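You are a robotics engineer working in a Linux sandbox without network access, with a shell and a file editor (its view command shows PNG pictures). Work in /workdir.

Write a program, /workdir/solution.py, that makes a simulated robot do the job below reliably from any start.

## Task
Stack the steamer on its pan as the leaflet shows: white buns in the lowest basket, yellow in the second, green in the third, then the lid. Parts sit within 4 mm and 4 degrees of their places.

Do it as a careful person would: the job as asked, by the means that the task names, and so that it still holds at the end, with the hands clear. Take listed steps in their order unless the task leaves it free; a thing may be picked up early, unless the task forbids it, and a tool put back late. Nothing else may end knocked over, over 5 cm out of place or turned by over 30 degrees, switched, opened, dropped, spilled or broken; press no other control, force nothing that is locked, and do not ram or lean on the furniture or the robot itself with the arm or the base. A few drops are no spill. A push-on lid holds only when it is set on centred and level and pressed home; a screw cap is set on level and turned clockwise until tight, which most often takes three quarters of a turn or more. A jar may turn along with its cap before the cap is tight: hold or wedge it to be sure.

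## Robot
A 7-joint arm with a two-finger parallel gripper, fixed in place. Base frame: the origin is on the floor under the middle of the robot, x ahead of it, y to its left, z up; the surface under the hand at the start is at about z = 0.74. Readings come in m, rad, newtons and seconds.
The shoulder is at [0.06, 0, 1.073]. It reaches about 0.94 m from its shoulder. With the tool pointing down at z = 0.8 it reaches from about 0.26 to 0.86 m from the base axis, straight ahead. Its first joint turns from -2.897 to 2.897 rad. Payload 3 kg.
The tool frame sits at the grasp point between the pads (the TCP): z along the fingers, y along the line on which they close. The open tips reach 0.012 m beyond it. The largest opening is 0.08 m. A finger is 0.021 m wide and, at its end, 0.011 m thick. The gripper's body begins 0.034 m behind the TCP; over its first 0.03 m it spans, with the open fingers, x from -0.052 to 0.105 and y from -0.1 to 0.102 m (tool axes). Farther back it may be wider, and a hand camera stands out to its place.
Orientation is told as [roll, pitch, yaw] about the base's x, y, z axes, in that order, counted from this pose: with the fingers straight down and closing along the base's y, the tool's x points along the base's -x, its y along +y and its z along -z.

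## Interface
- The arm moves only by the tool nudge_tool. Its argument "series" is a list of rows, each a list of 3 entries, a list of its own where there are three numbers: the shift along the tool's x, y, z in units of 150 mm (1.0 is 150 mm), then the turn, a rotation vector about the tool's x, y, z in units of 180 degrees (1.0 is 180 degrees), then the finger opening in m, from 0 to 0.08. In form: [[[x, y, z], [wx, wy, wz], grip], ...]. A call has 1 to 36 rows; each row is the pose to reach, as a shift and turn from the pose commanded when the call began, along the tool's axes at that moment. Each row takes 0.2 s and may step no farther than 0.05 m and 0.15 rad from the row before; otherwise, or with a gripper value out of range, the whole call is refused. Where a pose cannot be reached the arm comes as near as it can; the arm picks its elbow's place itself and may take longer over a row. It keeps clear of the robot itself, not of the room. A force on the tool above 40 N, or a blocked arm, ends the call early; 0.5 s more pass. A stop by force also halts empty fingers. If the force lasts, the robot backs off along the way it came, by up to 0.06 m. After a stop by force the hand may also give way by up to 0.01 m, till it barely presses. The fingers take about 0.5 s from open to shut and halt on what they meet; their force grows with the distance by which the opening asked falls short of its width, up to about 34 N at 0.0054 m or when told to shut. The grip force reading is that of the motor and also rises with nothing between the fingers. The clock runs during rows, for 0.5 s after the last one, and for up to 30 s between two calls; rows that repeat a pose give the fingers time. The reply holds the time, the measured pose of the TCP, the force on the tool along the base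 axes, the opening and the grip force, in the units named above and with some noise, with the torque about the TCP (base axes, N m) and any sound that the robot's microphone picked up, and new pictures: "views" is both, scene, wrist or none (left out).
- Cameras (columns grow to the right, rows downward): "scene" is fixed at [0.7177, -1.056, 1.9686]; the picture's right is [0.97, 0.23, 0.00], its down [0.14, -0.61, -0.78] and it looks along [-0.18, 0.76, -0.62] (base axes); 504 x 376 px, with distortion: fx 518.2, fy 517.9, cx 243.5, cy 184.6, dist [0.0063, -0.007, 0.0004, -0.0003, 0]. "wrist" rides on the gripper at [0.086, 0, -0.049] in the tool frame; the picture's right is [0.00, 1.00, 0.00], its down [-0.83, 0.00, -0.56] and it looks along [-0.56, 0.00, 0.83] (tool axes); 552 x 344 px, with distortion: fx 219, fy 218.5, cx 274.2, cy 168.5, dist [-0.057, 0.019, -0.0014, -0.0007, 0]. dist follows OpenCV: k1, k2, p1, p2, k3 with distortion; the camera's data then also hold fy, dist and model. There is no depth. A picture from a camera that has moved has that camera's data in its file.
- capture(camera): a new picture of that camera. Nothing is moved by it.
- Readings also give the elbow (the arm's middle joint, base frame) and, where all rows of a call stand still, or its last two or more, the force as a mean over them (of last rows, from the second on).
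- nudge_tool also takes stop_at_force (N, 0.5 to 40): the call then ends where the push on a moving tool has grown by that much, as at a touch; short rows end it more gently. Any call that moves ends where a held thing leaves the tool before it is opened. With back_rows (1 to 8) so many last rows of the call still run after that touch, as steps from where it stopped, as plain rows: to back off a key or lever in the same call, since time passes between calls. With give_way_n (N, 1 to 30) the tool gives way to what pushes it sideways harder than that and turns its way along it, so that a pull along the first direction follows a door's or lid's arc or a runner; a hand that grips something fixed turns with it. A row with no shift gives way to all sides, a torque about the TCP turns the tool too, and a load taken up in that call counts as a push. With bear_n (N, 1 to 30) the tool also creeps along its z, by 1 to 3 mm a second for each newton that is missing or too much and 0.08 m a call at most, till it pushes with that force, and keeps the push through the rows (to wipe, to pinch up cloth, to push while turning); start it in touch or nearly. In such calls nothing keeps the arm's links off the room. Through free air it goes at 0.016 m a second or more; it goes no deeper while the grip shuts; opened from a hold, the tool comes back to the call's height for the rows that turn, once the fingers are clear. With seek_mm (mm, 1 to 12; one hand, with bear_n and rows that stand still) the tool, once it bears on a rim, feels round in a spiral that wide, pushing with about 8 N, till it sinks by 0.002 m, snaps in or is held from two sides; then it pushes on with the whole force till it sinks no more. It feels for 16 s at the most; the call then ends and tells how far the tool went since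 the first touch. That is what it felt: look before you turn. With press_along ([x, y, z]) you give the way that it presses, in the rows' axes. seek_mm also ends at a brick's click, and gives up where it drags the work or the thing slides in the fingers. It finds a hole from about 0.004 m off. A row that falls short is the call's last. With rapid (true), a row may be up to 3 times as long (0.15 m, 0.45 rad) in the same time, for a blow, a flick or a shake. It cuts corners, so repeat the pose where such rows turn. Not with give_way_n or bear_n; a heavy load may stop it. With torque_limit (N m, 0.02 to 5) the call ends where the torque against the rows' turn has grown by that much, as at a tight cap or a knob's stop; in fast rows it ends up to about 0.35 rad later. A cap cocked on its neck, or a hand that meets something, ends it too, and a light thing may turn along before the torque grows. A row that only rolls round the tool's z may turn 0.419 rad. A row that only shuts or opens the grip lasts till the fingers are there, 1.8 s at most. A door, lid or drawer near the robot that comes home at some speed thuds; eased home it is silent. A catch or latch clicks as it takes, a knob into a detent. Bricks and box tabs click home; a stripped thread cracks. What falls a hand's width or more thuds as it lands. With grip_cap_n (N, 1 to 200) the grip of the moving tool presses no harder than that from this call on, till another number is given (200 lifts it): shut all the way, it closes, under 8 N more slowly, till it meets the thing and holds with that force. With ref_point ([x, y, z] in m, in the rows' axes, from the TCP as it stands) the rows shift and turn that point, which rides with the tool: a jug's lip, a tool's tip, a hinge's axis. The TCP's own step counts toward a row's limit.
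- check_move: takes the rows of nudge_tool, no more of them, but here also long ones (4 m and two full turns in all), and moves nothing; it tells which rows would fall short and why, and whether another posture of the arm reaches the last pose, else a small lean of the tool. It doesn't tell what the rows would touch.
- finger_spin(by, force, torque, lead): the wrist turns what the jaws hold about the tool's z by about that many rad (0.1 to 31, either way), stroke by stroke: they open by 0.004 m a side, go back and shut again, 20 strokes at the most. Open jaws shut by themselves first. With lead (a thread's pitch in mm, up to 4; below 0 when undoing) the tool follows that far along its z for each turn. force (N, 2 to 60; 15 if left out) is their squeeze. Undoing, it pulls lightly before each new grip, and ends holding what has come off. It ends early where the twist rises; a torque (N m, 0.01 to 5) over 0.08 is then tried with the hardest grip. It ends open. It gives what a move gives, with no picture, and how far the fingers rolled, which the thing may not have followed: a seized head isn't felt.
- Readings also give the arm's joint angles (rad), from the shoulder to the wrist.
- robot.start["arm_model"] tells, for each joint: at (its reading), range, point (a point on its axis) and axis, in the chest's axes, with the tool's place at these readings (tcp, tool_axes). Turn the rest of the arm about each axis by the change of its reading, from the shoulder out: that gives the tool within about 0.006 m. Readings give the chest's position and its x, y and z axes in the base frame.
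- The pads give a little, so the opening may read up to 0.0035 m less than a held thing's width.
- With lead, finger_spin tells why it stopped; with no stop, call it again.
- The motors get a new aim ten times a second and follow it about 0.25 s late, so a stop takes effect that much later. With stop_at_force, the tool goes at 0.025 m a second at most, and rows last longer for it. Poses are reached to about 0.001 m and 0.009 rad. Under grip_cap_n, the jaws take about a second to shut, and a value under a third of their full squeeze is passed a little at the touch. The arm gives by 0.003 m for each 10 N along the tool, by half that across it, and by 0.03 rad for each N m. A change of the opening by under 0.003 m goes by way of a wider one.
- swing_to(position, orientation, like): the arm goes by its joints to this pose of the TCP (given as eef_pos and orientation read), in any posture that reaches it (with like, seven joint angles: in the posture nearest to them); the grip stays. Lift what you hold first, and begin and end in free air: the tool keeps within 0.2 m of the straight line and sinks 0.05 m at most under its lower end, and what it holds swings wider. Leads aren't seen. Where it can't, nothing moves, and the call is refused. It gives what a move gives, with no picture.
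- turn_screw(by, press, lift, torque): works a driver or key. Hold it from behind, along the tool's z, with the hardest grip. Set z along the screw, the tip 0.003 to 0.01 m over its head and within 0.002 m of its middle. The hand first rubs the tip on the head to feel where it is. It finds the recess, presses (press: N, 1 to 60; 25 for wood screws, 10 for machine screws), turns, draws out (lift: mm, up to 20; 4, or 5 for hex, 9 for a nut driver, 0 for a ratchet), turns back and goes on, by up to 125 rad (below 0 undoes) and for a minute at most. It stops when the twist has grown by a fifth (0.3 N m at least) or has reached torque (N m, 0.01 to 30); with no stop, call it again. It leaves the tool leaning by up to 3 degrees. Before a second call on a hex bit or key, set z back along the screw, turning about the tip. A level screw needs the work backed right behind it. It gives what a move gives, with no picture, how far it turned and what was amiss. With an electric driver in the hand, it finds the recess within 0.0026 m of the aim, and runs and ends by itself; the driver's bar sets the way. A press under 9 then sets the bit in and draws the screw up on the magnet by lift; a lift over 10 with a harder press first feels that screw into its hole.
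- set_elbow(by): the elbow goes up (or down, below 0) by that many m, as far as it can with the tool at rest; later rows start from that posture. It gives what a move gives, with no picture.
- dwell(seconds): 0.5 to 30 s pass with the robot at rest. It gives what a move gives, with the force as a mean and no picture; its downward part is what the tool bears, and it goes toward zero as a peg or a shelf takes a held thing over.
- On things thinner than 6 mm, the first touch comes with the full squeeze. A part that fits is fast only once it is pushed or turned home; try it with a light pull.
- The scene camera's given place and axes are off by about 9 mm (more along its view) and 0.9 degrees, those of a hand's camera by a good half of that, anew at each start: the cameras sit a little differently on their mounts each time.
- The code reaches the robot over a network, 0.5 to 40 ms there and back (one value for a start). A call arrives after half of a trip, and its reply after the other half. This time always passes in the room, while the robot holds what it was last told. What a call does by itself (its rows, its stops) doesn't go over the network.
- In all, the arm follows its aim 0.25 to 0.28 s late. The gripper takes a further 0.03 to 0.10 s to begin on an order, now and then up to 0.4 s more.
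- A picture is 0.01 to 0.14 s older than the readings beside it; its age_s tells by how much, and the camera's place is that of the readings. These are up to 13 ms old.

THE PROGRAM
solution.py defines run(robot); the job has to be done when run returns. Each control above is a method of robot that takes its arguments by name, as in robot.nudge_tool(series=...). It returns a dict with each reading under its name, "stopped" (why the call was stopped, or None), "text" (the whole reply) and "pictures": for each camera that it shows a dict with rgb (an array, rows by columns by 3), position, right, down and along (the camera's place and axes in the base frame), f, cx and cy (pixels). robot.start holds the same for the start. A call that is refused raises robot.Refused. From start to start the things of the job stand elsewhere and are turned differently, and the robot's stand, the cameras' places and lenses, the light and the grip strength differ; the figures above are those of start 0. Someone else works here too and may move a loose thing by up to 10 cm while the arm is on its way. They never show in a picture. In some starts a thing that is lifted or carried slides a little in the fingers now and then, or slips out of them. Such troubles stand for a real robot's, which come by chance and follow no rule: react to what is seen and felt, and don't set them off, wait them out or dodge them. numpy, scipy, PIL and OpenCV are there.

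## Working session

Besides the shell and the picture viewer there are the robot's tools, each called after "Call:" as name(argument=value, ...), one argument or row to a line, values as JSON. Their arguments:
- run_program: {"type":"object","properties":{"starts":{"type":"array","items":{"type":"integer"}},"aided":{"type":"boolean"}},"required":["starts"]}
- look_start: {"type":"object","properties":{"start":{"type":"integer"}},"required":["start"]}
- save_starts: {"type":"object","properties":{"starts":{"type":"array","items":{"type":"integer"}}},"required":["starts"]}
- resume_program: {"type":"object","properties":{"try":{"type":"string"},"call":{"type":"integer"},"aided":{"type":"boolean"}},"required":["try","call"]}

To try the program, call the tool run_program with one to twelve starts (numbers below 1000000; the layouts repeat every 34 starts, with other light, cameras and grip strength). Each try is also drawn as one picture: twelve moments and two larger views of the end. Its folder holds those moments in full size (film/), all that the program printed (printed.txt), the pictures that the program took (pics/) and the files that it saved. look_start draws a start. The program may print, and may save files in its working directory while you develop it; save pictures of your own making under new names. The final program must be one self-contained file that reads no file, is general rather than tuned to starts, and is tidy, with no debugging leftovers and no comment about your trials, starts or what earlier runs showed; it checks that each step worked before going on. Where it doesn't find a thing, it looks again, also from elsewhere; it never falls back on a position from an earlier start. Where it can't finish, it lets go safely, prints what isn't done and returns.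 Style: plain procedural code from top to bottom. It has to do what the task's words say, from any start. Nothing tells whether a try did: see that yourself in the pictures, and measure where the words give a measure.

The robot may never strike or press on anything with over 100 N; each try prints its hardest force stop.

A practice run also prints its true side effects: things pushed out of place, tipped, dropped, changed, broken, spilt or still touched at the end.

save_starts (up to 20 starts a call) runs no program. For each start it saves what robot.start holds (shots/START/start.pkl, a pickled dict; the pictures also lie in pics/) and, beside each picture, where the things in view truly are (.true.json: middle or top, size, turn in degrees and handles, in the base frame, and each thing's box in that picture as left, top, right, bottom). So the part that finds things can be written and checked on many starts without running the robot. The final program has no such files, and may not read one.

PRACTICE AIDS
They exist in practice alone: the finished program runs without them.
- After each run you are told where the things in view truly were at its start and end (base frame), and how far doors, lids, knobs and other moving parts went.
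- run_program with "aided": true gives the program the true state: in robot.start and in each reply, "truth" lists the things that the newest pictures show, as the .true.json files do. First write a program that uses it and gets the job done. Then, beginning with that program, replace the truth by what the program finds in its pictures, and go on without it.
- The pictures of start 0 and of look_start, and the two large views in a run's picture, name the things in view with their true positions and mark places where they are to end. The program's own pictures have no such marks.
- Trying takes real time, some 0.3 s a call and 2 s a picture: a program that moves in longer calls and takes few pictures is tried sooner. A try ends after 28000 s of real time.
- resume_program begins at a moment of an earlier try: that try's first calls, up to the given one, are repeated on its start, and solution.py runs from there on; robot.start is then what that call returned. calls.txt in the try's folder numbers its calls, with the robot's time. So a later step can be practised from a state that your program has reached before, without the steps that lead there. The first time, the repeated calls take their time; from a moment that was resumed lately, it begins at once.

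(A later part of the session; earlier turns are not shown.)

```bash
cd /workdir; ls src; wc -l src/*; grep -nE "REFUSED|TROUBLE|track|grip lid|way|stopped" runs/059_start1120/log.txt | cut -c1-220 | head -90
```

```text
a_head.py
b_see.py
c_measure.py
d_move.py
dev.py
e_survey.py
f_job.py
  135 src/a_head.py
  229 src/b_see.py
  319 src/c_measure.py
  335 src/d_move.py
   29 src/dev.py
  153 src/e_survey.py
  719 src/f_job.py
 1919 total
22:[125] #61 way 5 0.005 0.1983 [[0.085, 0.411, 0.906], [0.085, 0.411, 0.906], [0.276, 0.463, 0.906], [0.276, 0.463, 0.906], [0.276, 0.463, 0.906]]
25:[136] #69 stopped stopped in row 6: the force on the tool changed by as much as was asked; the commanded pos [0.2756 0.4626 0.8413] [-0.3, 0.3, -0.4] 2
31:[172] #88 TROUBLE test push of white
41:[236] #127 way 5 0.002 0.1653 [[0.4, 0.427, 0.939], [0.4, 0.427, 0.939], [0.235, 0.431, 0.939], [0.235, 0.431, 0.939], [0.235, 0.431, 0.899]]
42:[248] #134 stopped stopped in row 5: the force on the tool changed by as much as was asked; the commanded pos [0.2352 0.4315 0.8339] [-0.1, 0.9, 0.3] 2
56:[296] #163 way 3 0.0042 0.3027 [[0.373, 0.471, 0.848], [0.373, 0.471, 0.904], [0.209, 0.386, 0.899]]
57:[307] #170 stopped stopped in row 5: the force on the tool changed by as much as was asked; the commanded pos [0.2103 0.3857 0.8335] [-0.2, 0.0, 0.2] 2
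66:[346] #192 track 6.572 [0.6829 0.6707 0.7396] [0.6628 0.642  0.7596] [0.636  0.6046 0.7596] 0.035
68:[356] #195 grip lid 6.6835 [0.   0.   0.04] -170.0 40.107 0.05
72:[370] #203 way 5 0.0034 0.4369 [[0.227, 0.615, 0.895], [0.227, 0.615, 0.895], [0.664, 0.642, 0.895], [0.664, 0.642, 0.895], [0.664, 0.642, 0.855]]
73:[374] #205 REFUSED it found no way there; nothing moved [ 0.8458  1.1365  0.      0.9182 -0.6994  0.5845 -2.0619]
74:[374] #205 TROUBLE the arm was held up
76:[374] #205 way 5 0.0006 0.2383 [[0.48, 0.635, 0.857], [0.48, 0.635, 0.857], [0.243, 0.613, 0.857], [0.243, 0.613, 0.857], [0.243, 0.613, 0.845]]
79:[386] #212 stopped stopped in row 6: the force on the tool changed by as much as was asked; the commanded pos [0.2425 0.6137 0.7797] [0.0, 0.4, -1.0] 2
91:[452] #254 track 6.5674 [0.6827 0.6708 0.7396] [0.651  0.656  0.7596] [0.6097 0.6358 0.7596] 0.035
93:[467] #257 grip lid 6.9826 [0.   0.   0.04] 140.0 40.107 0.05
97:[481] #265 way 5 0.0037 0.4107 [[0.242, 0.614, 0.934], [0.242, 0.614, 0.934], [0.651, 0.655, 0.934], [0.651, 0.655, 0.934], [0.651, 0.655, 0.854]]
98:[486] #267 REFUSED it found no way there; nothing moved [ 0.8333  1.0192  0.      1.0969 -0.2476  0.3411 -2.8038]
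99:[486] #267 TROUBLE the arm was held up
101:[486] #267 way 1 0.0013 0.2401 [[0.242, 0.614, 0.844]]
104:[498] #275 stopped stopped in row 6: the force on the tool changed by as much as was asked; the commanded pos [0.2406 0.6145 0.7807] [-0.3, 0.2, 0.2] 2
116:[565] #318 track 6.7082 [0.6827 0.6705 0.7396] [0.651  0.6557 0.7596] [0.6097 0.6356 0.7596] 0.035
118:[577] #321 grip lid 7.7241 [0.   0.   0.04] 150.0 40.107 0.05
122:[592] #329 way 5 0.004 0.4113 [[0.242, 0.615, 0.935], [0.242, 0.615, 0.935], [0.651, 0.656, 0.935], [0.651, 0.656, 0.935], [0.651, 0.656, 0.855]]
123:[597] #331 REFUSED it found no way there; nothing moved [ 0.8405  1.0203  0.      1.0924  0.2289  0.3446 -3.4494]
124:[597] #331 TROUBLE the arm was held up
126:[597] #331 way 5 0.002 0.224 [[0.46, 0.666, 0.904], [0.46, 0.666, 0.904], [0.242, 0.614, 0.904], [0.242, 0.614, 0.904], [0.242, 0.614, 0.845]]
129:[610] #341 stopped stopped in row 5: the force on the tool changed by as much as was asked; the commanded pos [0.2413 0.6137 0.78  ] [0.5, 0.5, -0.6] 2
141:[678] #384 track 6.6886 [0.6827 0.6709 0.7396] [0.651  0.6562 0.7596] [0.6096 0.636  0.7596] 0.035
143:[692] #387 grip lid 8.822 [0.   0.   0.04] 160.0 40.107 0.05
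147:[705] #395 way 5 0.0026 0.4109 [[0.242, 0.613, 0.935], [0.242, 0.613, 0.935], [0.651, 0.656, 0.935], [0.651, 0.656, 0.935], [0.651, 0.655, 0.855]]
148:[710] #397 REFUSED it found no way there; nothing moved [ 0.8334  1.0189  0.      1.097  -0.2618  0.3408 -2.7889]
149:[710] #397 TROUBLE the arm was held up
151:[710] #397 way 1 0.0015 0.2397 [[0.241, 0.614, 0.845]]
154:[722] #405 stopped stopped in row 5: the force on the tool changed by as much as was asked; the commanded pos [0.2412 0.6142 0.7795] [0.6, -0.1, 0.2] 2
166:[795] #448 track 6.7624 [0.6829 0.6709 0.7396] [0.6769 0.6364 0.7596] [0.6665 0.5662 0.7596] 0.035
168:[810] #451 grip lid 8.9453 [0.   0.   0.04] 170.0 40.107 0.05
172:[823] #459 way 5 0.0035 0.4355 [[0.241, 0.614, 0.935], [0.241, 0.614, 0.935], [0.676, 0.636, 0.935], [0.676, 0.636, 0.935], [0.676, 0.636, 0.855]]
173:[828] #461 REFUSED it found no way there; nothing moved [ 0.8034  1.0314  0.      1.081   0.1453  0.3318 -3.3336]
174:[828] #461 TROUBLE the arm was held up
176:[828] #461 way 5 0.002 0.2389 [[0.476, 0.656, 0.902], [0.476, 0.656, 0.902], [0.241, 0.614, 0.902], [0.241, 0.614, 0.902], [0.241, 0.614, 0.845]]
179:[841] #470 stopped stopped in row 6: the force on the tool changed by as much as was asked; the commanded pos [0.242  0.6138 0.78  ] [0.3, -0.4, 0.2] 2
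191:[909] #513 track 6.7637 [0.6828 0.6706 0.7396] [0.6767 0.6362 0.7596] [0.6664 0.5659 0.7596] 0.035
193:[923] #516 grip lid 9.1626 [0.   0.   0.04] 180.0 40.107 0.05
197:[937] #524 way 5 0.0004 0.4346 [[0.243, 0.613, 0.895], [0.243, 0.613, 0.895], [0.678, 0.636, 0.895], [0.678, 0.636, 0.895], [0.678, 0.636, 0.855]]
198:[941] #526 REFUSED it found no way there; nothing moved [ 0.8063  1.1338  0.      0.9542 -0.5667  0.4474 -2.3341]
199:[941] #526 TROUBLE the arm was held up
201:[941] #526 way 5 0.002 0.2567 [[0.499, 0.633, 0.898], [0.499, 0.633, 0.898], [0.243, 0.614, 0.898], [0.243, 0.614, 0.898], [0.243, 0.614, 0.845]]
204:[954] #535 stopped stopped in row 4: the force on the tool changed by as much as was asked; the commanded pos [0.242  0.6149 0.7799] [0.3, 0.8, -0.5] 2
216:[1024] #578 track 6.7602 [0.6829 0.6706 0.7396] [0.6768 0.6362 0.7596] [0.6665 0.5659 0.7596] 0.035
218:[1038] #581 grip lid 10.3846 [0.   0.   0.04] -160.0 40.107 0.05
222:[1052] #589 way 5 0.0036 0.4356 [[0.241, 0.615, 0.935], [0.241, 0.615, 0.935], [0.677, 0.636, 0.935], [0.677, 0.636, 0.935], [0.677, 0.636, 0.855]]
223:[1057] #591 REFUSED it found no way there; nothing moved [ 0.7981  1.0353  0.      1.0694 -0.185   0.3487 -2.8898]
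224:[1057] #591 TROUBLE the arm was held up
226:[1057] #591 way 1 0.0009 0.2482 [[0.242, 0.614, 0.845]]
229:[1069] #599 stopped stopped in row 6: the force on the tool changed by as much as was asked; the commanded pos [0.2415 0.6136 0.7795] [0.0, -0.2, 0.7] 2
241:[1141] #642 track 6.7659 [0.6828 0.6706 0.7396] [0.6767 0.6362 0.7596] [0.6664 0.5659 0.7596] 0.035
243:[1157] #645 grip lid 11.0518 [0.   0.   0.04] -150.0 40.107 0.05
247:[1170] #653 way 5 0.002 0.4361 [[0.241, 0.614, 0.936], [0.241, 0.614, 0.936], [0.677, 0.636, 0.936], [0.677, 0.636, 0.936], [0.677, 0.636, 0.856]]
248:[1176] #655 REFUSED it found no way there; nothing moved [ 0.8029  1.0338  0.      1.0731  0.1324  0.3385 -3.3162]
249:[1176] #655 TROUBLE the arm was held up
251:[1176] #655 way 5 0.002 0.2379 [[0.477, 0.655, 0.903], [0.477, 0.655, 0.903], [0.242, 0.614, 0.903], [0.242, 0.614, 0.903], [0.242, 0.614, 0.846]]
254:[1188] #664 stopped stopped in row 5: the force on the tool changed by as much as was asked; the commanded pos [0.2417 0.6136 0.7893] [-1.2, 0.5, 0.1] 2
266:[1260] #707 track 6.7612 [0.683  0.6707 0.7396] [0.677  0.6362 0.7596] [0.6665 0.566  0.7596] 0.035
268:[1276] #710 grip lid 11.3586 [0.   0.   0.04] -140.0 40.107 0.05
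272:[1290] #718 way 5 0.0011 0.4336 [[0.243, 0.614, 0.895], [0.243, 0.614, 0.895], [0.677, 0.636, 0.895], [0.677, 0.636, 0.895], [0.677, 0.636, 0.855]]
273:[1294] #720 REFUSED it found no way there; nothing moved [ 0.8182  1.1442  0.      0.9199 -0.6254  0.5198 -2.2141]
274:[1294] #720 TROUBLE the arm was held up
276:[1294] #720 way 5 0.002 0.2544 [[0.495, 0.633, 0.898], [0.495, 0.633, 0.898], [0.242, 0.614, 0.898], [0.242, 0.614, 0.898], [0.242, 0.614, 0.845]]
279:[1305] #730 stopped stopped in row 6: the force on the tool changed by as much as was asked; the commanded pos [0.2412 0.6146 0.785 ] [1.1, 0.5, 0.0] 3
280:[1306] #733 stopped stopped in row 4: the force on the tool changed by as much as was asked; the commanded pos [0.2411 0.6144 0.7848] [-0.7, 0.3, -0.3] 3
284:[1318] #741 stopped stopped in row 4: the force on the tool changed by as much as was asked; the commanded pos [0.2413 0.6144 0.783 ] [0.3, 0.0, -0.7] 2
296:[1384] #783 track 6.7603 [0.683  0.6706 0.7396] [0.6769 0.6362 0.7596] [0.6665 0.5659 0.7596] 0.035
298:[1397] #786 grip lid 10.7151 [0.   0.   0.04] 160.0 40.107 0.05
302:[1411] #794 way 5 0.0034 0.4342 [[0.243, 0.614, 0.935], [0.243, 0.614, 0.935], [0.676, 0.636, 0.935], [0.676, 0.636, 0.935], [0.677, 0.636, 0.855]]
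303:[1416] #796 REFUSED it found no way there; nothing moved [ 0.7975  1.0319  0.      1.078  -0.1902  0.3366 -2.8882]
304:[1416] #796 TROUBLE the arm was held up
306:[1416] #796 way 5 0.002 0.2492 [[0.49, 0.643, 0.897], [0.49, 0.643, 0.897], [0.242, 0.614, 0.897], [0.242, 0.614, 0.897], [0.242, 0.614, 0.845]]
309:[1429] #805 stopped stopped in row 5: the force on the tool changed by as much as was asked; the commanded pos [0.2423 0.6154 0.7801] [-0.7, -0.3, 1.3] 2
321:[1498] #849 track 6.7617 [0.6829 0.6708 0.7396] [0.6769 0.6363 0.7596] [0.6665 0.5661 0.7596] 0.035
323:[1510] #852 grip lid 11.4287 [0.   0.   0.04] 180.0 40.107 0.05
327:[1524] #860 way 5 0.0033 0.4355 [[0.242, 0.615, 0.935], [0.242, 0.615, 0.935], [0.677, 0.637, 0.935], [0.677, 0.637, 0.935], [0.677, 0.637, 0.855]]
328:[1529] #862 REFUSED it found no way there; nothing moved [ 0.8034  1.0364  0.      1.0732  0.1407  0.3312 -3.3306]
329:[1529] #862 TROUBLE the arm was held up
331:[1529] #862 way 5 0.002 0.2395 [[0.478, 0.657, 0.901], [0.478, 0.657, 0.901], [0.242, 0.614, 0.901], [0.242, 0.614, 0.901], [0.242, 0.614, 0.845]]
334:[1543] #872 stopped stopped in row 6: the force on the tool changed by as much as was asked; the commanded pos [0.2421 0.6142 0.7798] [0.1, -1.0, 1.1] 2
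346:[1611] #914 track 6.7625 [0.6829 0.6707 0.7396] [0.6768 0.6362 0.7596] [0.6665 0.566  0.7596] 0.035
348:[1627] #917 grip lid 10.9023 [0.   0.   0.04] -160.0 40.107 0.05
352:[1641] #925 way 5 0.0026 0.4341 [[0.243, 0.614, 0.935], [0.243, 0.614, 0.935], [0.676, 0.636, 0.935], [0.676, 0.636, 0.935], [0.676, 0.636, 0.855]]
353:[1646] #927 REFUSED it found no way there; nothing moved [ 0.7977  1.0325  0.      1.0752 -0.1991  0.3416 -2.8751]
```

```bash
cd /workdir; ls runs/059_start1120 | head -30; cat mk.sh; cat tmp/inj4.py
```

```text
calls.txt
film
film.png
log.txt
pics
printed.txt
record.pkl
solution.py
trouble0.pkl
trouble1.pkl
trouble10.pkl
trouble11.pkl
trouble12.pkl
trouble13.pkl
trouble14.pkl
trouble15.pkl
trouble16.pkl
trouble17.pkl
trouble18.pkl
trouble2.pkl
trouble3.pkl
trouble4.pkl
trouble5.pkl
trouble6.pkl
trouble7.pkl
trouble8.pkl
trouble9.pkl
#!/bin/bash
cd /workdir; cat src/a_head.py src/dev.py src/b_see.py src/c_measure.py src/d_move.py src/e_survey.py src/f_job.py "$@" > solution.py; python3 -c "import ast;ast.parse(open('solution.py').read())"


_add_bun, STAGED = add_bun, []
def add_bun(colour):
    bun = max(loose(colour), key=lambda b: apart(b["p"], arm["shoulder"]))
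    if colour in STAGED or apart(bun["p"], arm["shoulder"]) < 0.835:
        return _add_bun(colour)
    STAGED.append(colour)
    measure_again(bun, [look_at(middle_of(bun), 0.2, (0.6, 0.42, 0.2))])
    az = azimuth_of(bun["p"]); out = heading(az)
    rng = np.random.default_rng(int(abs(world["pan"]["p"][0]) * 1e6))
    end = arm["shoulder"] * [1, 1, 0] + rng.uniform(0.872, 0.884) * out + (world["table"] + 0.022) * UP
    poses = np.array([tool_axes(az + d, 0.7) for d in (0, np.pi)])
    pose = poses[np.argmax(poses[:, :, 2] @ out)]
    start = bun["p"] - 0.048 * out + 0.03 * UP
    travel(start + 0.07 * UP, pose)
    set_grip(0.02)
    if not creep(start, pose, 0.005, 3):
        glide(start + 0.01 * out - 0.006 * UP, pose, 0.003, 4)
        glide(end, pose, 0.002, 5)
        glide(end - 0.015 * out + 0.01 * UP, pose, 0.005)
    log("STAGED", colour, arm["p"])
    raise Trouble(f"test push of {colour}")
```

```bash
cd /workdir; cat src/a_head.py src/d_move.py
```

```text
"""Stack the steamer on its pan as the leaflet shows.

Pan, basket, three white buns, basket, three yellow buns, basket, three green buns, lid.
Everything is found with the hand camera. A survey from above lists the parts; each part is then measured from
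close by, gripped, lowered until it rests, and looked at again. After a trouble the robot surveys anew and goes
on from what it sees. Lengths are in m, angles in rad.
"""
import contextlib
import itertools

import cv2
import numpy as np
from scipy import ndimage
from scipy.optimize import least_squares
from scipy.spatial.transform import Rotation

# The parts. Heights count from a part's underside.
RIM_R = 0.0815                                  # collar of the pan and of a basket
PAN_H, PAN_SEAT = 0.070, 0.062
HANDLE_R, HANDLE_H = 0.1035, 0.047
BASKET_H, BASKET_SEAT, LINER_H = 0.052, 0.044, 0.0104
WALL_R, WALL_FACETS = 0.074, 16                 # where the fingers pinch a basket
STITCH_PITCH = np.radians(4.1)                  # between the three dark lines on each quarter of its collar
LID_R, LID_H, KNOB_R, KNOB_H = 0.075, 0.022, 0.0125, 0.046
LID_PLAY = 0.046                                # how far a bun under the hollow lid can lie from its middle
BUN_R, BUN_H, BUN_WAIST = 0.0245, 0.032, 0.011
BUN_RING = 0.0365                               # the buns' distance from a basket's middle
TRAY_HALF, TRAY_H, TRAY_FLOOR = 0.1125, 0.012, 0.004
LEAFLET_HALF, LEAFLET_H, LEAFLET_LEAN = 0.21, 0.265, np.radians(30)
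COLOURS = ("white", "yellow", "green")
KINDS = ("basket", "lid", "green", "yellow", "white")
LINER_HOLES = np.array([[0.0, 0.0, LINER_H]] + [
    [r * np.cos(2 * np.pi * i / n), r * np.sin(2 * np.pi * i / n), LINER_H]
    for r, n in ((0.0182, 6), (0.0351, 12), (0.052, 18)) for i in range(n)])
BUN_PROFILE = np.array([                        # (radius, height)
    (0.0175, 0), (0.0207, 0.0015), (0.0224, 0.004), (0.0237, 0.007), (0.0239, 0.011), (0.0234, 0.015),
    (0.0221, 0.019), (0.0192, 0.023), (0.0152, 0.0265), (0.0095, 0.0295), (0.004, 0.031)])
BUN_RESTS = np.radians([93, 152, 180])          # tilts at which a toppled bun stays
BUN_LEANS = np.radians([35, 65, 122])           # and those between, where something props it
PLEATS, PLEAT_TWIST = 12, 20.0                  # on a bun's top; the twist is in rad for each m of radius
TINTS = {"white": (1 / 3, 1 / 3, 1 / 3), "yellow": (0.5, 0.5, -1), "green": (-0.8, 1.6, -0.8)}

# The robot.
TOOL_DOWN = np.diag([-1.0, 1.0, -1.0])
UP = np.array([0.0, 0.0, 1.0])
OPEN = 0.08
BUN_GRIPS = (                                   # a bun's waist in the tool's x and z, and what that grip costs
    (0.006, 0.007, 0), (0.006, 0.011, 0.3), (0.006, 0.014, 3), (0.0105, 0.011, 3), (0.0135, 0.011, 6))
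LID_REACH = 0.888                               # from the shoulder to the middle of a lid that is held low
RIGHTING_LEANS = np.arange(-9, 17) / 10         # of the hand, as it lets go of a toppled bun
MAST, MAST_R = np.array([-0.18, 0.17]), 0.03    # the pole on the robot's stand
CLEAR_OF_MAST = 1.7                             # up to this turn of the first joint
CAMERA_AT = np.array([0.086, 0.0, -0.049])
CAMERA_ALONG = np.array([-0.5607, 0.0, 0.828])
UPPER_ARM, FOREARM, ELBOW_KINK = 0.316, 0.384, 0.0825
WRIST_BACK, WRIST_ASIDE = 0.207, 0.088
SPAN_MIN, SPAN_MAX = 0.226, 0.7155              # from the shoulder to the wrist
JOINTS_MIN = np.array([-2.7, -1.6, -2.7, 0.2, -1.6, 0.2, -3.52])
JOINTS_MAX = np.array([2.7, 1.6, 2.7, 3.0, 1.6, 3.0, 1.95])
HAND_BALLS = np.array(                          # (x, y, z, radius) in the tool's axes
    [(0, 0.054, -0.077, 0.054), (0, -0.052, -0.08, 0.051), (0, 0, -0.095, 0.055)]
    + [(0, 0, z, 0.06) for z in (-0.14, -0.18, -0.22, -0.26)] + [(0.088, 0, -0.06, 0.024)])
HAND_CORNERS = np.array(                        # points on the hand's underside and sides
    [(x, y, -0.034) for x in np.linspace(-0.032, 0.032, 5) for y in np.linspace(-0.102, 0.102, 9)]
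    + [(x, y, z) for x in (-0.032, 0.032) for y in (-0.102, 0.102) for z in (-0.05, -0.07, -0.1, -0.125)]
    + [(x, y, z) for x, z in ((-0.044, -0.0415), (-0.056, -0.0415), (-0.056, -0.06), (-0.056, -0.085), (0.05, -0.048),
                              (0.07, -0.048), (0.09, -0.048), (0.106, -0.048)) for y in (-0.022, 0.022)])
FOREARM_BALLS = np.array(                       # from the wrist: y along its hinge, z along the forearm
    [(0, -0.012, 0, 0.066), (0, 0.035, 0, 0.066), (0, 0.075, 0, 0.072), (0, 0.08, -0.06, 0.06),
     (0, 0.075, -0.12, 0.06), (0, 0.04, -0.18, 0.07), (0, 0, -0.24, 0.075), (0, 0, -0.3, 0.075)])

MAX_STALLS = 18                                 # steps without headway before the program gives up

arm = {}                                        # the robot and its latest readings
world = {}                                      # what has been found so far


class Trouble(Exception):
    """A step went wrong; the program looks again and tries anew."""


# ---------------------------------------------------------------- geometry

def turn(vector):
    return Rotation.from_rotvec(vector).as_matrix()


def turn_z(angle):
    return turn([0.0, 0.0, angle])


def heading(angle):
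    """Level unit vector(s) at an angle from the base's x."""
    return np.stack([np.cos(angle), np.sin(angle), np.zeros_like(angle)], -1)


def wrap(angle, period=2 * np.pi):
    return (angle + period / 2) % period - period / 2


def unit(vectors):
    return vectors / np.linalg.norm(vectors, axis=-1, keepdims=True)


def apart(a, b):
    """Level distance."""
    return float(np.hypot(a[0] - b[0], a[1] - b[1]))


def azimuth_of(place):
    """Direction of a place as seen from the shoulder."""
    return float(np.arctan2(place[1] - arm["shoulder"][1], place[0] - arm["shoulder"][0]))


def yaw_of(axes):
    return float(np.arctan2(axes[1, 0], axes[0, 0]))


def tilt_of(axes):
    return float(np.arccos(np.clip(axes[2, 2], -1, 1)))


def circle(radius, height, count=72):
    return radius * heading(np.arange(count) * 2 * np.pi / count) + height * UP


def all_turns(count, axes=np.eye(3)):
    """The axes, turned about the upright in even steps."""
    return Rotation.from_rotvec(np.arange(count)[:, None] * 2 * np.pi / count * UP).as_matrix() @ axes


def tool_axes(yaw, lean=0.0):
    """The tool pointing down; a lean above 0 raises the camera's side."""
    return turn_z(yaw) @ TOOL_DOWN @ turn([0.0, lean, 0.0])


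# ---------------------------------------------------------------- the arm and what it could touch

def angle_about(axis, start, end):
    return np.arctan2((np.cross(start, end) * axis).sum(-1), (start * end).sum(-1))


def posture(places, axes):
    """Joint angles with the elbow up, and the span from shoulder to wrist, for arrays of tool poses."""
    upper, lower = np.hypot(UPPER_ARM, ELBOW_KINK), np.hypot(FOREARM, ELBOW_KINK)
    fingers = axes[..., 2]
    flange = places - WRIST_BACK * fingers - arm["shoulder"]
    guide = unit(flange * [1, 1, 0])
    for _ in range(6):
        aside = unit((guide * fingers).sum(-1, keepdims=True) * fingers - guide)
        wrist = flange + WRIST_ASIDE * aside
        span, outward = np.linalg.norm(wrist, axis=-1), unit(wrist * [1, 1, 0])
        at_wrist = np.arccos(np.clip((span ** 2 + lower ** 2 - upper ** 2) / (2 * span * lower), -1, 1))
        slope = np.arcsin(wrist[:, 2] / span) - at_wrist - np.arctan(ELBOW_KINK / FOREARM)
        guide = unit(outward * np.maximum(np.cos(slope), 0.25)[:, None] + UP * np.sin(slope)[:, None])
    forearm = outward * np.cos(slope)[:, None] + UP * np.sin(slope)[:, None]
    at_shoulder = np.arccos(np.clip((span ** 2 + upper ** 2 - lower ** 2) / (2 * span * upper), -1, 1))
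    forward = np.arccos(wrist[:, 2] / span) - at_shoulder - np.arctan(ELBOW_KINK / UPPER_ARM)
    hinge = np.cross(fingers, aside)
    joints = np.c_[np.arctan2(wrist[:, 1], wrist[:, 0]), forward, np.zeros(len(places)), np.pi / 2 - slope - forward,
                   angle_about(forearm, np.cross(UP, outward), hinge), angle_about(hinge, forearm, fingers),
                   wrap(angle_about(fingers, aside, axes[..., 0]) + np.pi / 4) - np.pi / 4]
    return joints, span


def from_mast(joints):
    """The gap between the forearm and the mast."""
    return (np.linalg.norm(limbs_at(joints)[2][..., :2] - MAST, axis=2) - FOREARM_BALLS[:, 3]).min(axis=1) - MAST_R


def reachable(joints, span):
    in_range = (joints > JOINTS_MIN) & (joints < JOINTS_MAX)
    return (span > SPAN_MIN) & (span < SPAN_MAX) & in_range.all(axis=1) & (from_mast(joints) > 0)


def avoid(joints):
    """Remember a posture that ended badly."""
    arm["failed"] = arm["failed"][-7:] + [joints]


def unease(joints):
    """A cost for postures near the mast, and for those like the ones that ended badly."""
    likeness = [np.maximum(1 - np.abs(joints - failed).max(axis=1) / 0.5, 0) for failed in arm["failed"]]
    return 30 * np.maximum(0.04 - from_mast(joints), 0) + 2.5 * sum(likeness)


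def limbs_at(joints):
    """The tool's places and axes, and the middles of the forearm's balls, at these joint angles."""
    upper = Rotation.from_euler("ZYZ", joints[:, :3]).as_matrix()
    bent = upper @ Rotation.from_euler("Y", joints[:, 3:4]).as_matrix()
    wrist = arm["shoulder"] + upper @ [ELBOW_KINK, 0, UPPER_ARM] + bent @ [-ELBOW_KINK, 0, FOREARM]
    forearm = bent @ Rotation.from_euler("Z", joints[:, 4:5]).as_matrix()
    hand = forearm @ Rotation.from_euler("Y", joints[:, 5:6]).as_matrix()
    return (wrist + hand @ [-WRIST_ASIDE, 0, WRIST_BACK], hand @ Rotation.from_euler("Z", joints[:, 6:]).as_matrix(),
            wrist[:, None] + FOREARM_BALLS[:, :3] @ forearm.transpose(0, 2, 1))


def finger_points(openings):
    """Points on the tips and outer faces of the fingers at each opening, in the tool's axes."""
    profile = [(0, 0.012), (0.006, 0.012), (0.0117, 0.012), (0.0117, 0.004), (0.017, -0.004)]
    profile += [(0.022, z) for z in (-0.004, -0.014, -0.024)]
    return np.array([(x, side * (opening / 2 + y), z) for opening in openings for side in (-1, 1)
                     for y, z in profile for x in np.array([-1, 0, 1]) * (0.0095 if z > 0 else 0.0105)])


def load_balls():
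    """Balls in the tool's axes that cover what the hand holds."""
    held = arm["held"]
    if held is None:
        return np.zeros((0, 4))
    if held["kind"] in COLOURS:
        points, radius = circle(0.012, 0.0125, 6), 0.0125
    else:
        points, radius = np.r_[circle(0.07, 0.01, 16), circle(0.04, 0.01, 8), circle(0.072, 0.03, 16)], 0.01
    return np.c_[held["p"] + points @ held["R"].T, np.full(len(points), radius)]


def rings_of(thing):
    """A thing as upright rings: (x, y, inner radius, outer radius, top)."""
    x, y, z = thing["p"]
    if is_toppled(thing):
        return [(*middle_of(thing)[:2], -1, BUN_R, middle_of(thing)[2] + BUN_R)]
    if thing["kind"] in COLOURS:
        return [(x, y, -1, BUN_R, z + 0.022), (x, y, -1, 0.018, z + BUN_H)]
    if thing["kind"] == "lid":
        return [(x, y, -1, LID_R, z + LID_H), (x, y, -1, KNOB_R, z + KNOB_H)]
    if thing["kind"] == "basket":
        return [(x, y, -1, 0.075, z + LINER_H), (x, y, 0.068, RIM_R, z + BASKET_SEAT),
                (x, y, 0.0765, RIM_R, z + BASKET_H)]
    if "R" not in thing:
        return [(x, y, -1, HANDLE_R + 0.006, z + PAN_H)]
    handles = [thing["p"] + side * 0.085 * thing["R"][:, 0] for side in (-1, 1)]
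    return [(x, y, -1, RIM_R, z + PAN_H)] + [(h[0], h[1], -1, 0.033, z + HANDLE_H + 0.005) for h in handles]


def without(things, *left_out):
    return [thing for thing in things if not any(thing is other for other in left_out)]


def obstacles(*left_out, levels=0):
    """Rings for all things but those left out; levels raises the stack to that many baskets."""
    things = without(world["loose"] + world["stack"] + world["laid"], *left_out)
    rings = [ring for thing in things for ring in rings_of(thing)]
    if world["pan"]:
        rings += rings_of(world["pan"])
        if levels > len(world["stack"]):
            x, y, z = world["pan"]["p"]
            rings.append((x, y, -1, RIM_R, z + PAN_H + levels * BASKET_SEAT))
    return np.array(rings).reshape(-1, 5)


def outside(a, b):
    """Distance from a corner, given the distances from its two faces."""
    return np.where((a > 0) & (b > 0), np.hypot(a, b), np.maximum(a, b))


def gap_to(points, rings, within=0.12):
    """Distance of points from the rings, the tray and the leaflet; far rings are left out."""
    flat = points.reshape(-1, 3)
    low, high = flat.min(axis=0), flat.max(axis=0)
    off = np.linalg.norm(rings[:, :2] - np.clip(rings[:, :2], low[:2], high[:2]), axis=1)
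    rings = rings[(off < rings[:, 3] + within) & (low[2] < rings[:, 4] + within)]
    radius = np.hypot(points[..., 0, None] - rings[:, 0], points[..., 1, None] - rings[:, 1])
    gap = outside(np.maximum(rings[:, 2] - radius, radius - rings[:, 3]), points[..., 2, None] - rings[:, 4])
    gap = gap.min(axis=-1, initial=within)
    if world["tray"]:
        local = (points - world["tray"]["p"]) @ world["tray"]["R"]
        beyond = np.abs(local[..., :2]).max(-1) - TRAY_HALF
        gap = np.minimum(gap, outside(np.abs(beyond + 0.004) - 0.006, local[..., 2] - TRAY_H))
        gap = np.minimum(gap, outside(beyond, local[..., 2] - TRAY_FLOOR))
    if world["leaflet"]:
        x, y, z = np.moveaxis((points - world["leaflet"]["p"]) @ world["leaflet"]["R"], -1, 0)
        in_front = outside(z * np.sin(LEAFLET_LEAN) - x * np.cos(LEAFLET_LEAN), z - LEAFLET_H)
        gap = np.minimum(gap, outside(in_front, np.abs(y) - LEAFLET_HALF) - 0.004)
    return gap


def over_table(places, axes):
    """The hand's height over the table at each pose."""
    corners, middles = (places[:, 2:] + axes[:, 2] @ points.T for points in (HAND_CORNERS, HAND_BALLS[:, :3]))
    return np.c_[corners, middles - HAND_BALLS[:, 3]].min(axis=1) - world["table"]


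def clearance(places, axes, joints, openings, rings, loaded=False):
    """The least gap round the fingers, hand and forearm at each pose."""
    balls = np.r_[HAND_BALLS, load_balls()] if loaded else HAND_BALLS
    fingers, corners, middles = (places[:, None] + points @ axes.transpose(0, 2, 1)
                                 for points in (finger_points(openings), HAND_CORNERS, balls[:, :3]))
    forearm = limbs_at(joints)[2]
    return np.c_[gap_to(fingers, rings, within=0.03),
                 gap_to(corners, rings * [1, 1, 0, 1, 1] - [0, 0, 1, 0, 0], within=0.03),
                 gap_to(middles, rings, within=0.09) - balls[:, 3],
                 np.minimum(gap_to(forearm, rings), forearm[..., 2] - world["table"]) - FOREARM_BALLS[:, 3],
                 over_table(places, axes)].min(axis=1)


def pull_in_reach(place, axes, margin=0.015):
    """The place, shifted towards or away from the shoulder until the arm reaches it with ease."""
    outward = unit((place - arm["shoulder"]) * [1, 1, 0])
    for _ in range(3):
        span = posture(place[None], axes[None])[1][0]
        place = place + outward * (np.clip(span, SPAN_MIN + margin, SPAN_MAX - margin) - span)
    return place


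# ---------------------------------------------------------------- moving

def take_reading(reply):
    arm["t"] = reply["t"]  # dev
    arm["p"] = np.array(reply["eef_pos"], float)
    arm["R"] = Rotation.from_euler("xyz", reply["orientation"]).as_matrix() @ TOOL_DOWN
    arm["width"], arm["joints"] = reply["grip_width"], np.array(reply["joint angles"], float)


def command(control, aim, **arguments):
    """Carry out a move to the aimed pose and check that nothing fell. Returns why it stopped early, or None."""
    reply = control(**arguments)
    take_reading(reply)
    held, stopped = arm["held"], reply["stopped"]
    arm["aim"] = (arm["p"], arm["R"]) if stopped or np.linalg.norm(aim[0] - arm["p"]) > 0.005 else aim
    if stopped: log("stopped", stopped[:90], arm["p"], reply["contact_force"], arguments.get("stop_at_force"))
    if not stopped and np.linalg.norm(aim[0] - arm["p"]) > 0.003: log("SHORT", arm["p"] - aim[0], reply["text"][:200])
    if held and (arm["width"] < 0.5 * held["width"] or "left the tool" in (stopped or "")):
        arm["held"] = None
        raise Trouble(f"the {name_of(held['kind'])} slipped out")
    return stopped


def photo():
    """A hand camera picture, taken once the arm has come to rest."""
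    command(arm["robot"].dwell, arm["aim"], seconds=0.5)
    picture = arm["robot"].capture(camera="wrist")["pictures"]["wrist"]
    if "gains" not in world:
        world["gains"] = white_balance(picture)
    view = make_view(picture, arm["p"], arm["width"])
    arm["R"] = view["tool"]
    return view


def name_of(kind):
    return f"{kind} bun" if kind in COLOURS else kind


def glide(place, axes, step=0.025, force=None):
    """Move a short way in a straight line; with force, stop at a touch. Returns why it stopped, or None."""
    start, start_axes = arm["aim"]
    shift, spin = (place - start) @ start_axes, Rotation.from_matrix(start_axes.T @ axes).as_rotvec()
    count = min(int(max(np.linalg.norm(shift) / step, np.linalg.norm(spin) / 0.1)) + 1, 35)
    rows = [[(share * shift / 0.15).tolist(), (share * spin / np.pi).tolist(), arm["grip"]]
            for share in np.r_[np.arange(1, count + 1) / count, 1]]
    return command(arm["robot"].nudge_tool, (place, axes), series=rows, **({"stop_at_force": force} if force else {}))


def creep(place, axes, step, force):
    """A guarded move; a second, slow try tells a touch from a jolt. True if something is in the way."""
    return bool(glide(place, axes, step, force) and glide(place, axes, 0.001, force))


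def set_grip(opening, cap=None):
    arm["grip"] = float(opening)
    rows = [[[0, 0, 0], [0, 0, 0], arm["grip"]]] * 3
    command(arm["robot"].nudge_tool, arm["aim"], series=rows, **({"grip_cap_n": cap} if cap else {}))


def raised(place, axes, height, radii):
    """The place lifted to a height, its distance from the shoulder kept within the radii and within reach."""
    radius = np.clip(apart(place, arm["shoulder"]), *radii)
    return pull_in_reach(arm["shoulder"] * [1, 1, 0] + radius * heading(azimuth_of(place)) + height * UP, axes, 0.002)


def spare_room(corners):
    """By how much a way through these postures is wider than it has to be; near its ends less will do."""
    joints = np.concatenate([np.linspace(a, b, int(np.abs(b - a).max() / 0.04) + 2)
                             for a, b in zip(corners, corners[1:])])
    places, axes, _ = limbs_at(joints)
    gaps = clearance(places, axes, joints, [arm["width"]], obstacles(), loaded=True)
    needed = np.full(len(gaps), 0.025)
    for end in (0, -1):
        needed = np.minimum(needed, gaps[end] - 0.002 + 0.15 * np.linalg.norm(places - places[end], axis=1))
    mast = from_mast(joints)
    return min((gaps - needed).min(), 3 * (mast.min() - min(mast[0] - 0.002, mast[-1] - 0.002, 0.005)))


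def ways_to(place, axes, goal):
    """Ways to a pose as postures to pass through, the lowest first. A load stays low while there is room."""
    def postures(poses):
        joints, span = posture(*map(np.array, zip(*poses)))
        if len(poses) > 2:
            joints[1:-1, 0] = np.minimum(joints[1:-1, 0], CLEAR_OF_MAST)
        return [*joints[reachable(joints, span)], goal]

    for rest in (0.18, 0.24, 0.3):
        if arm["held"] and place[2] > arm["p"][2] + 0.03 and apart(place, arm["p"]) > rest + 0.04:
            (p,), (R,), _ = limbs_at(goal + (arm["joints"] - goal)[None] * rest / apart(place, arm["p"]))
            yield postures([(np.r_[p[:2], height], R) for height in (arm["p"][2] + 0.012, place[2] + 0.005)])
    yield [goal]
    lowest = max(arm["p"][2], place[2])
    for height in np.arange(lowest, max(lowest + 0.01, world["table"] + 0.46), 0.04):
        for radii in ((0, 1), (0.42, 0.68), (0.5, 0.55)):
            yield postures([(raised(p, R, height, limits), R) for p, R, limits in (
                (arm["p"], arm["R"], (0, 1)), (arm["p"], arm["R"], radii),
                (place, axes, radii), (place, axes, (0, 1)))])


def plan_path(place, axes):
    """The first way to a pose that is clear, or else the widest."""
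    goal, best = posture(place[None], axes[None])[0][0], (-np.inf, None)
    for corners in ways_to(place, axes, goal):
        best = max(best, (spare_room([arm["joints"]] + corners), corners), key=lambda option: option[0])
        if best[0] >= 0:
            break
    if arm["held"] and apart(place, arm["p"]) > 0.05: log("way", len(corners), best[0], apart(place, arm["p"]), limbs_at(np.array(corners))[0].round(3).tolist())
    if best[0] < -0.015:
        avoid(goal)
        raise Trouble("there is no clear way")
    return best[1]


def swing(place, axes, joints):
    orientation = Rotation.from_matrix(axes @ TOOL_DOWN).as_euler("xyz")
    try:
        stopped = command(arm["robot"].swing_to, (place, axes), position=place.tolist(),
                          orientation=orientation.tolist(), like=joints.tolist())
    except arm["robot"].Refused as refusal:
        log("REFUSED", refusal, joints)
        stopped = "refused"
    if stopped:
        avoid(joints)
        raise Trouble("the arm was held up")


def travel(place, axes):
    """Go to a pose in free air and arrive with the elbow up."""
    corners = plan_path(place, axes)
    stops, last = [], arm["joints"]
    for corner in corners:
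        if np.abs(corner - last).max() > 0.03:
            stops += list(np.linspace(last, corner, int(np.abs(corner - last)[:6].max()) + 2)[1:])
            last = corner
    for joints in stops[:-1]:
        places, poses, _ = limbs_at(joints[None])
        swing(places[0], poses[0], joints)
    swing(place, axes, corners[-1])


def roll_needed(joints):
    """How far the wrist has to roll from where it is."""
    return np.abs(joints[:, 6] - arm["joints"][6])


def look_at(point, distance, leans, roll=None):
    """Picture of a point from the easiest free direction. The view is 25 degrees off the tool's axis."""
    axes = np.array([tool_axes(yaw, lean) for lean in leans for yaw in np.radians(np.arange(0, 360, 10))])
    sight = axes @ unit(CAMERA_ALONG + [0.19, 0, 0])
    eyes = point - distance * sight
    places = eyes - axes @ CAMERA_AT
    joints, span = posture(places, axes)
    clear = clearance(places, axes, joints, [OPEN], obstacles(), loaded=True) > 0.02
    cost = np.repeat(np.arange(len(leans)), 36) * 1.5 + 15 * np.maximum(0.3 - span, 0) + unease(joints)
    cost += roll_needed(joints) if roll is None else np.abs(joints[:, 6] + roll)
    cost += np.where(reachable(joints, span) & clear, 0, np.inf)
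    if world["stack"] and apart(point, world["pan"]["p"]) > RIM_R:
        line = point - sight[:, None] * np.linspace(0.03, distance, 8)[:, None]
        top = world["stack"][-1]["p"]
        cost += 10 * (gap_to(line, np.array([[*top[:2], -1, RIM_R, top[2] + BASKET_H]])).min(axis=1) < 0)
    if not np.isfinite(cost.min()):
        raise Trouble("there is no place to look from")
    travel(places[cost.argmin()], axes[cost.argmin()])
    return photo()
```

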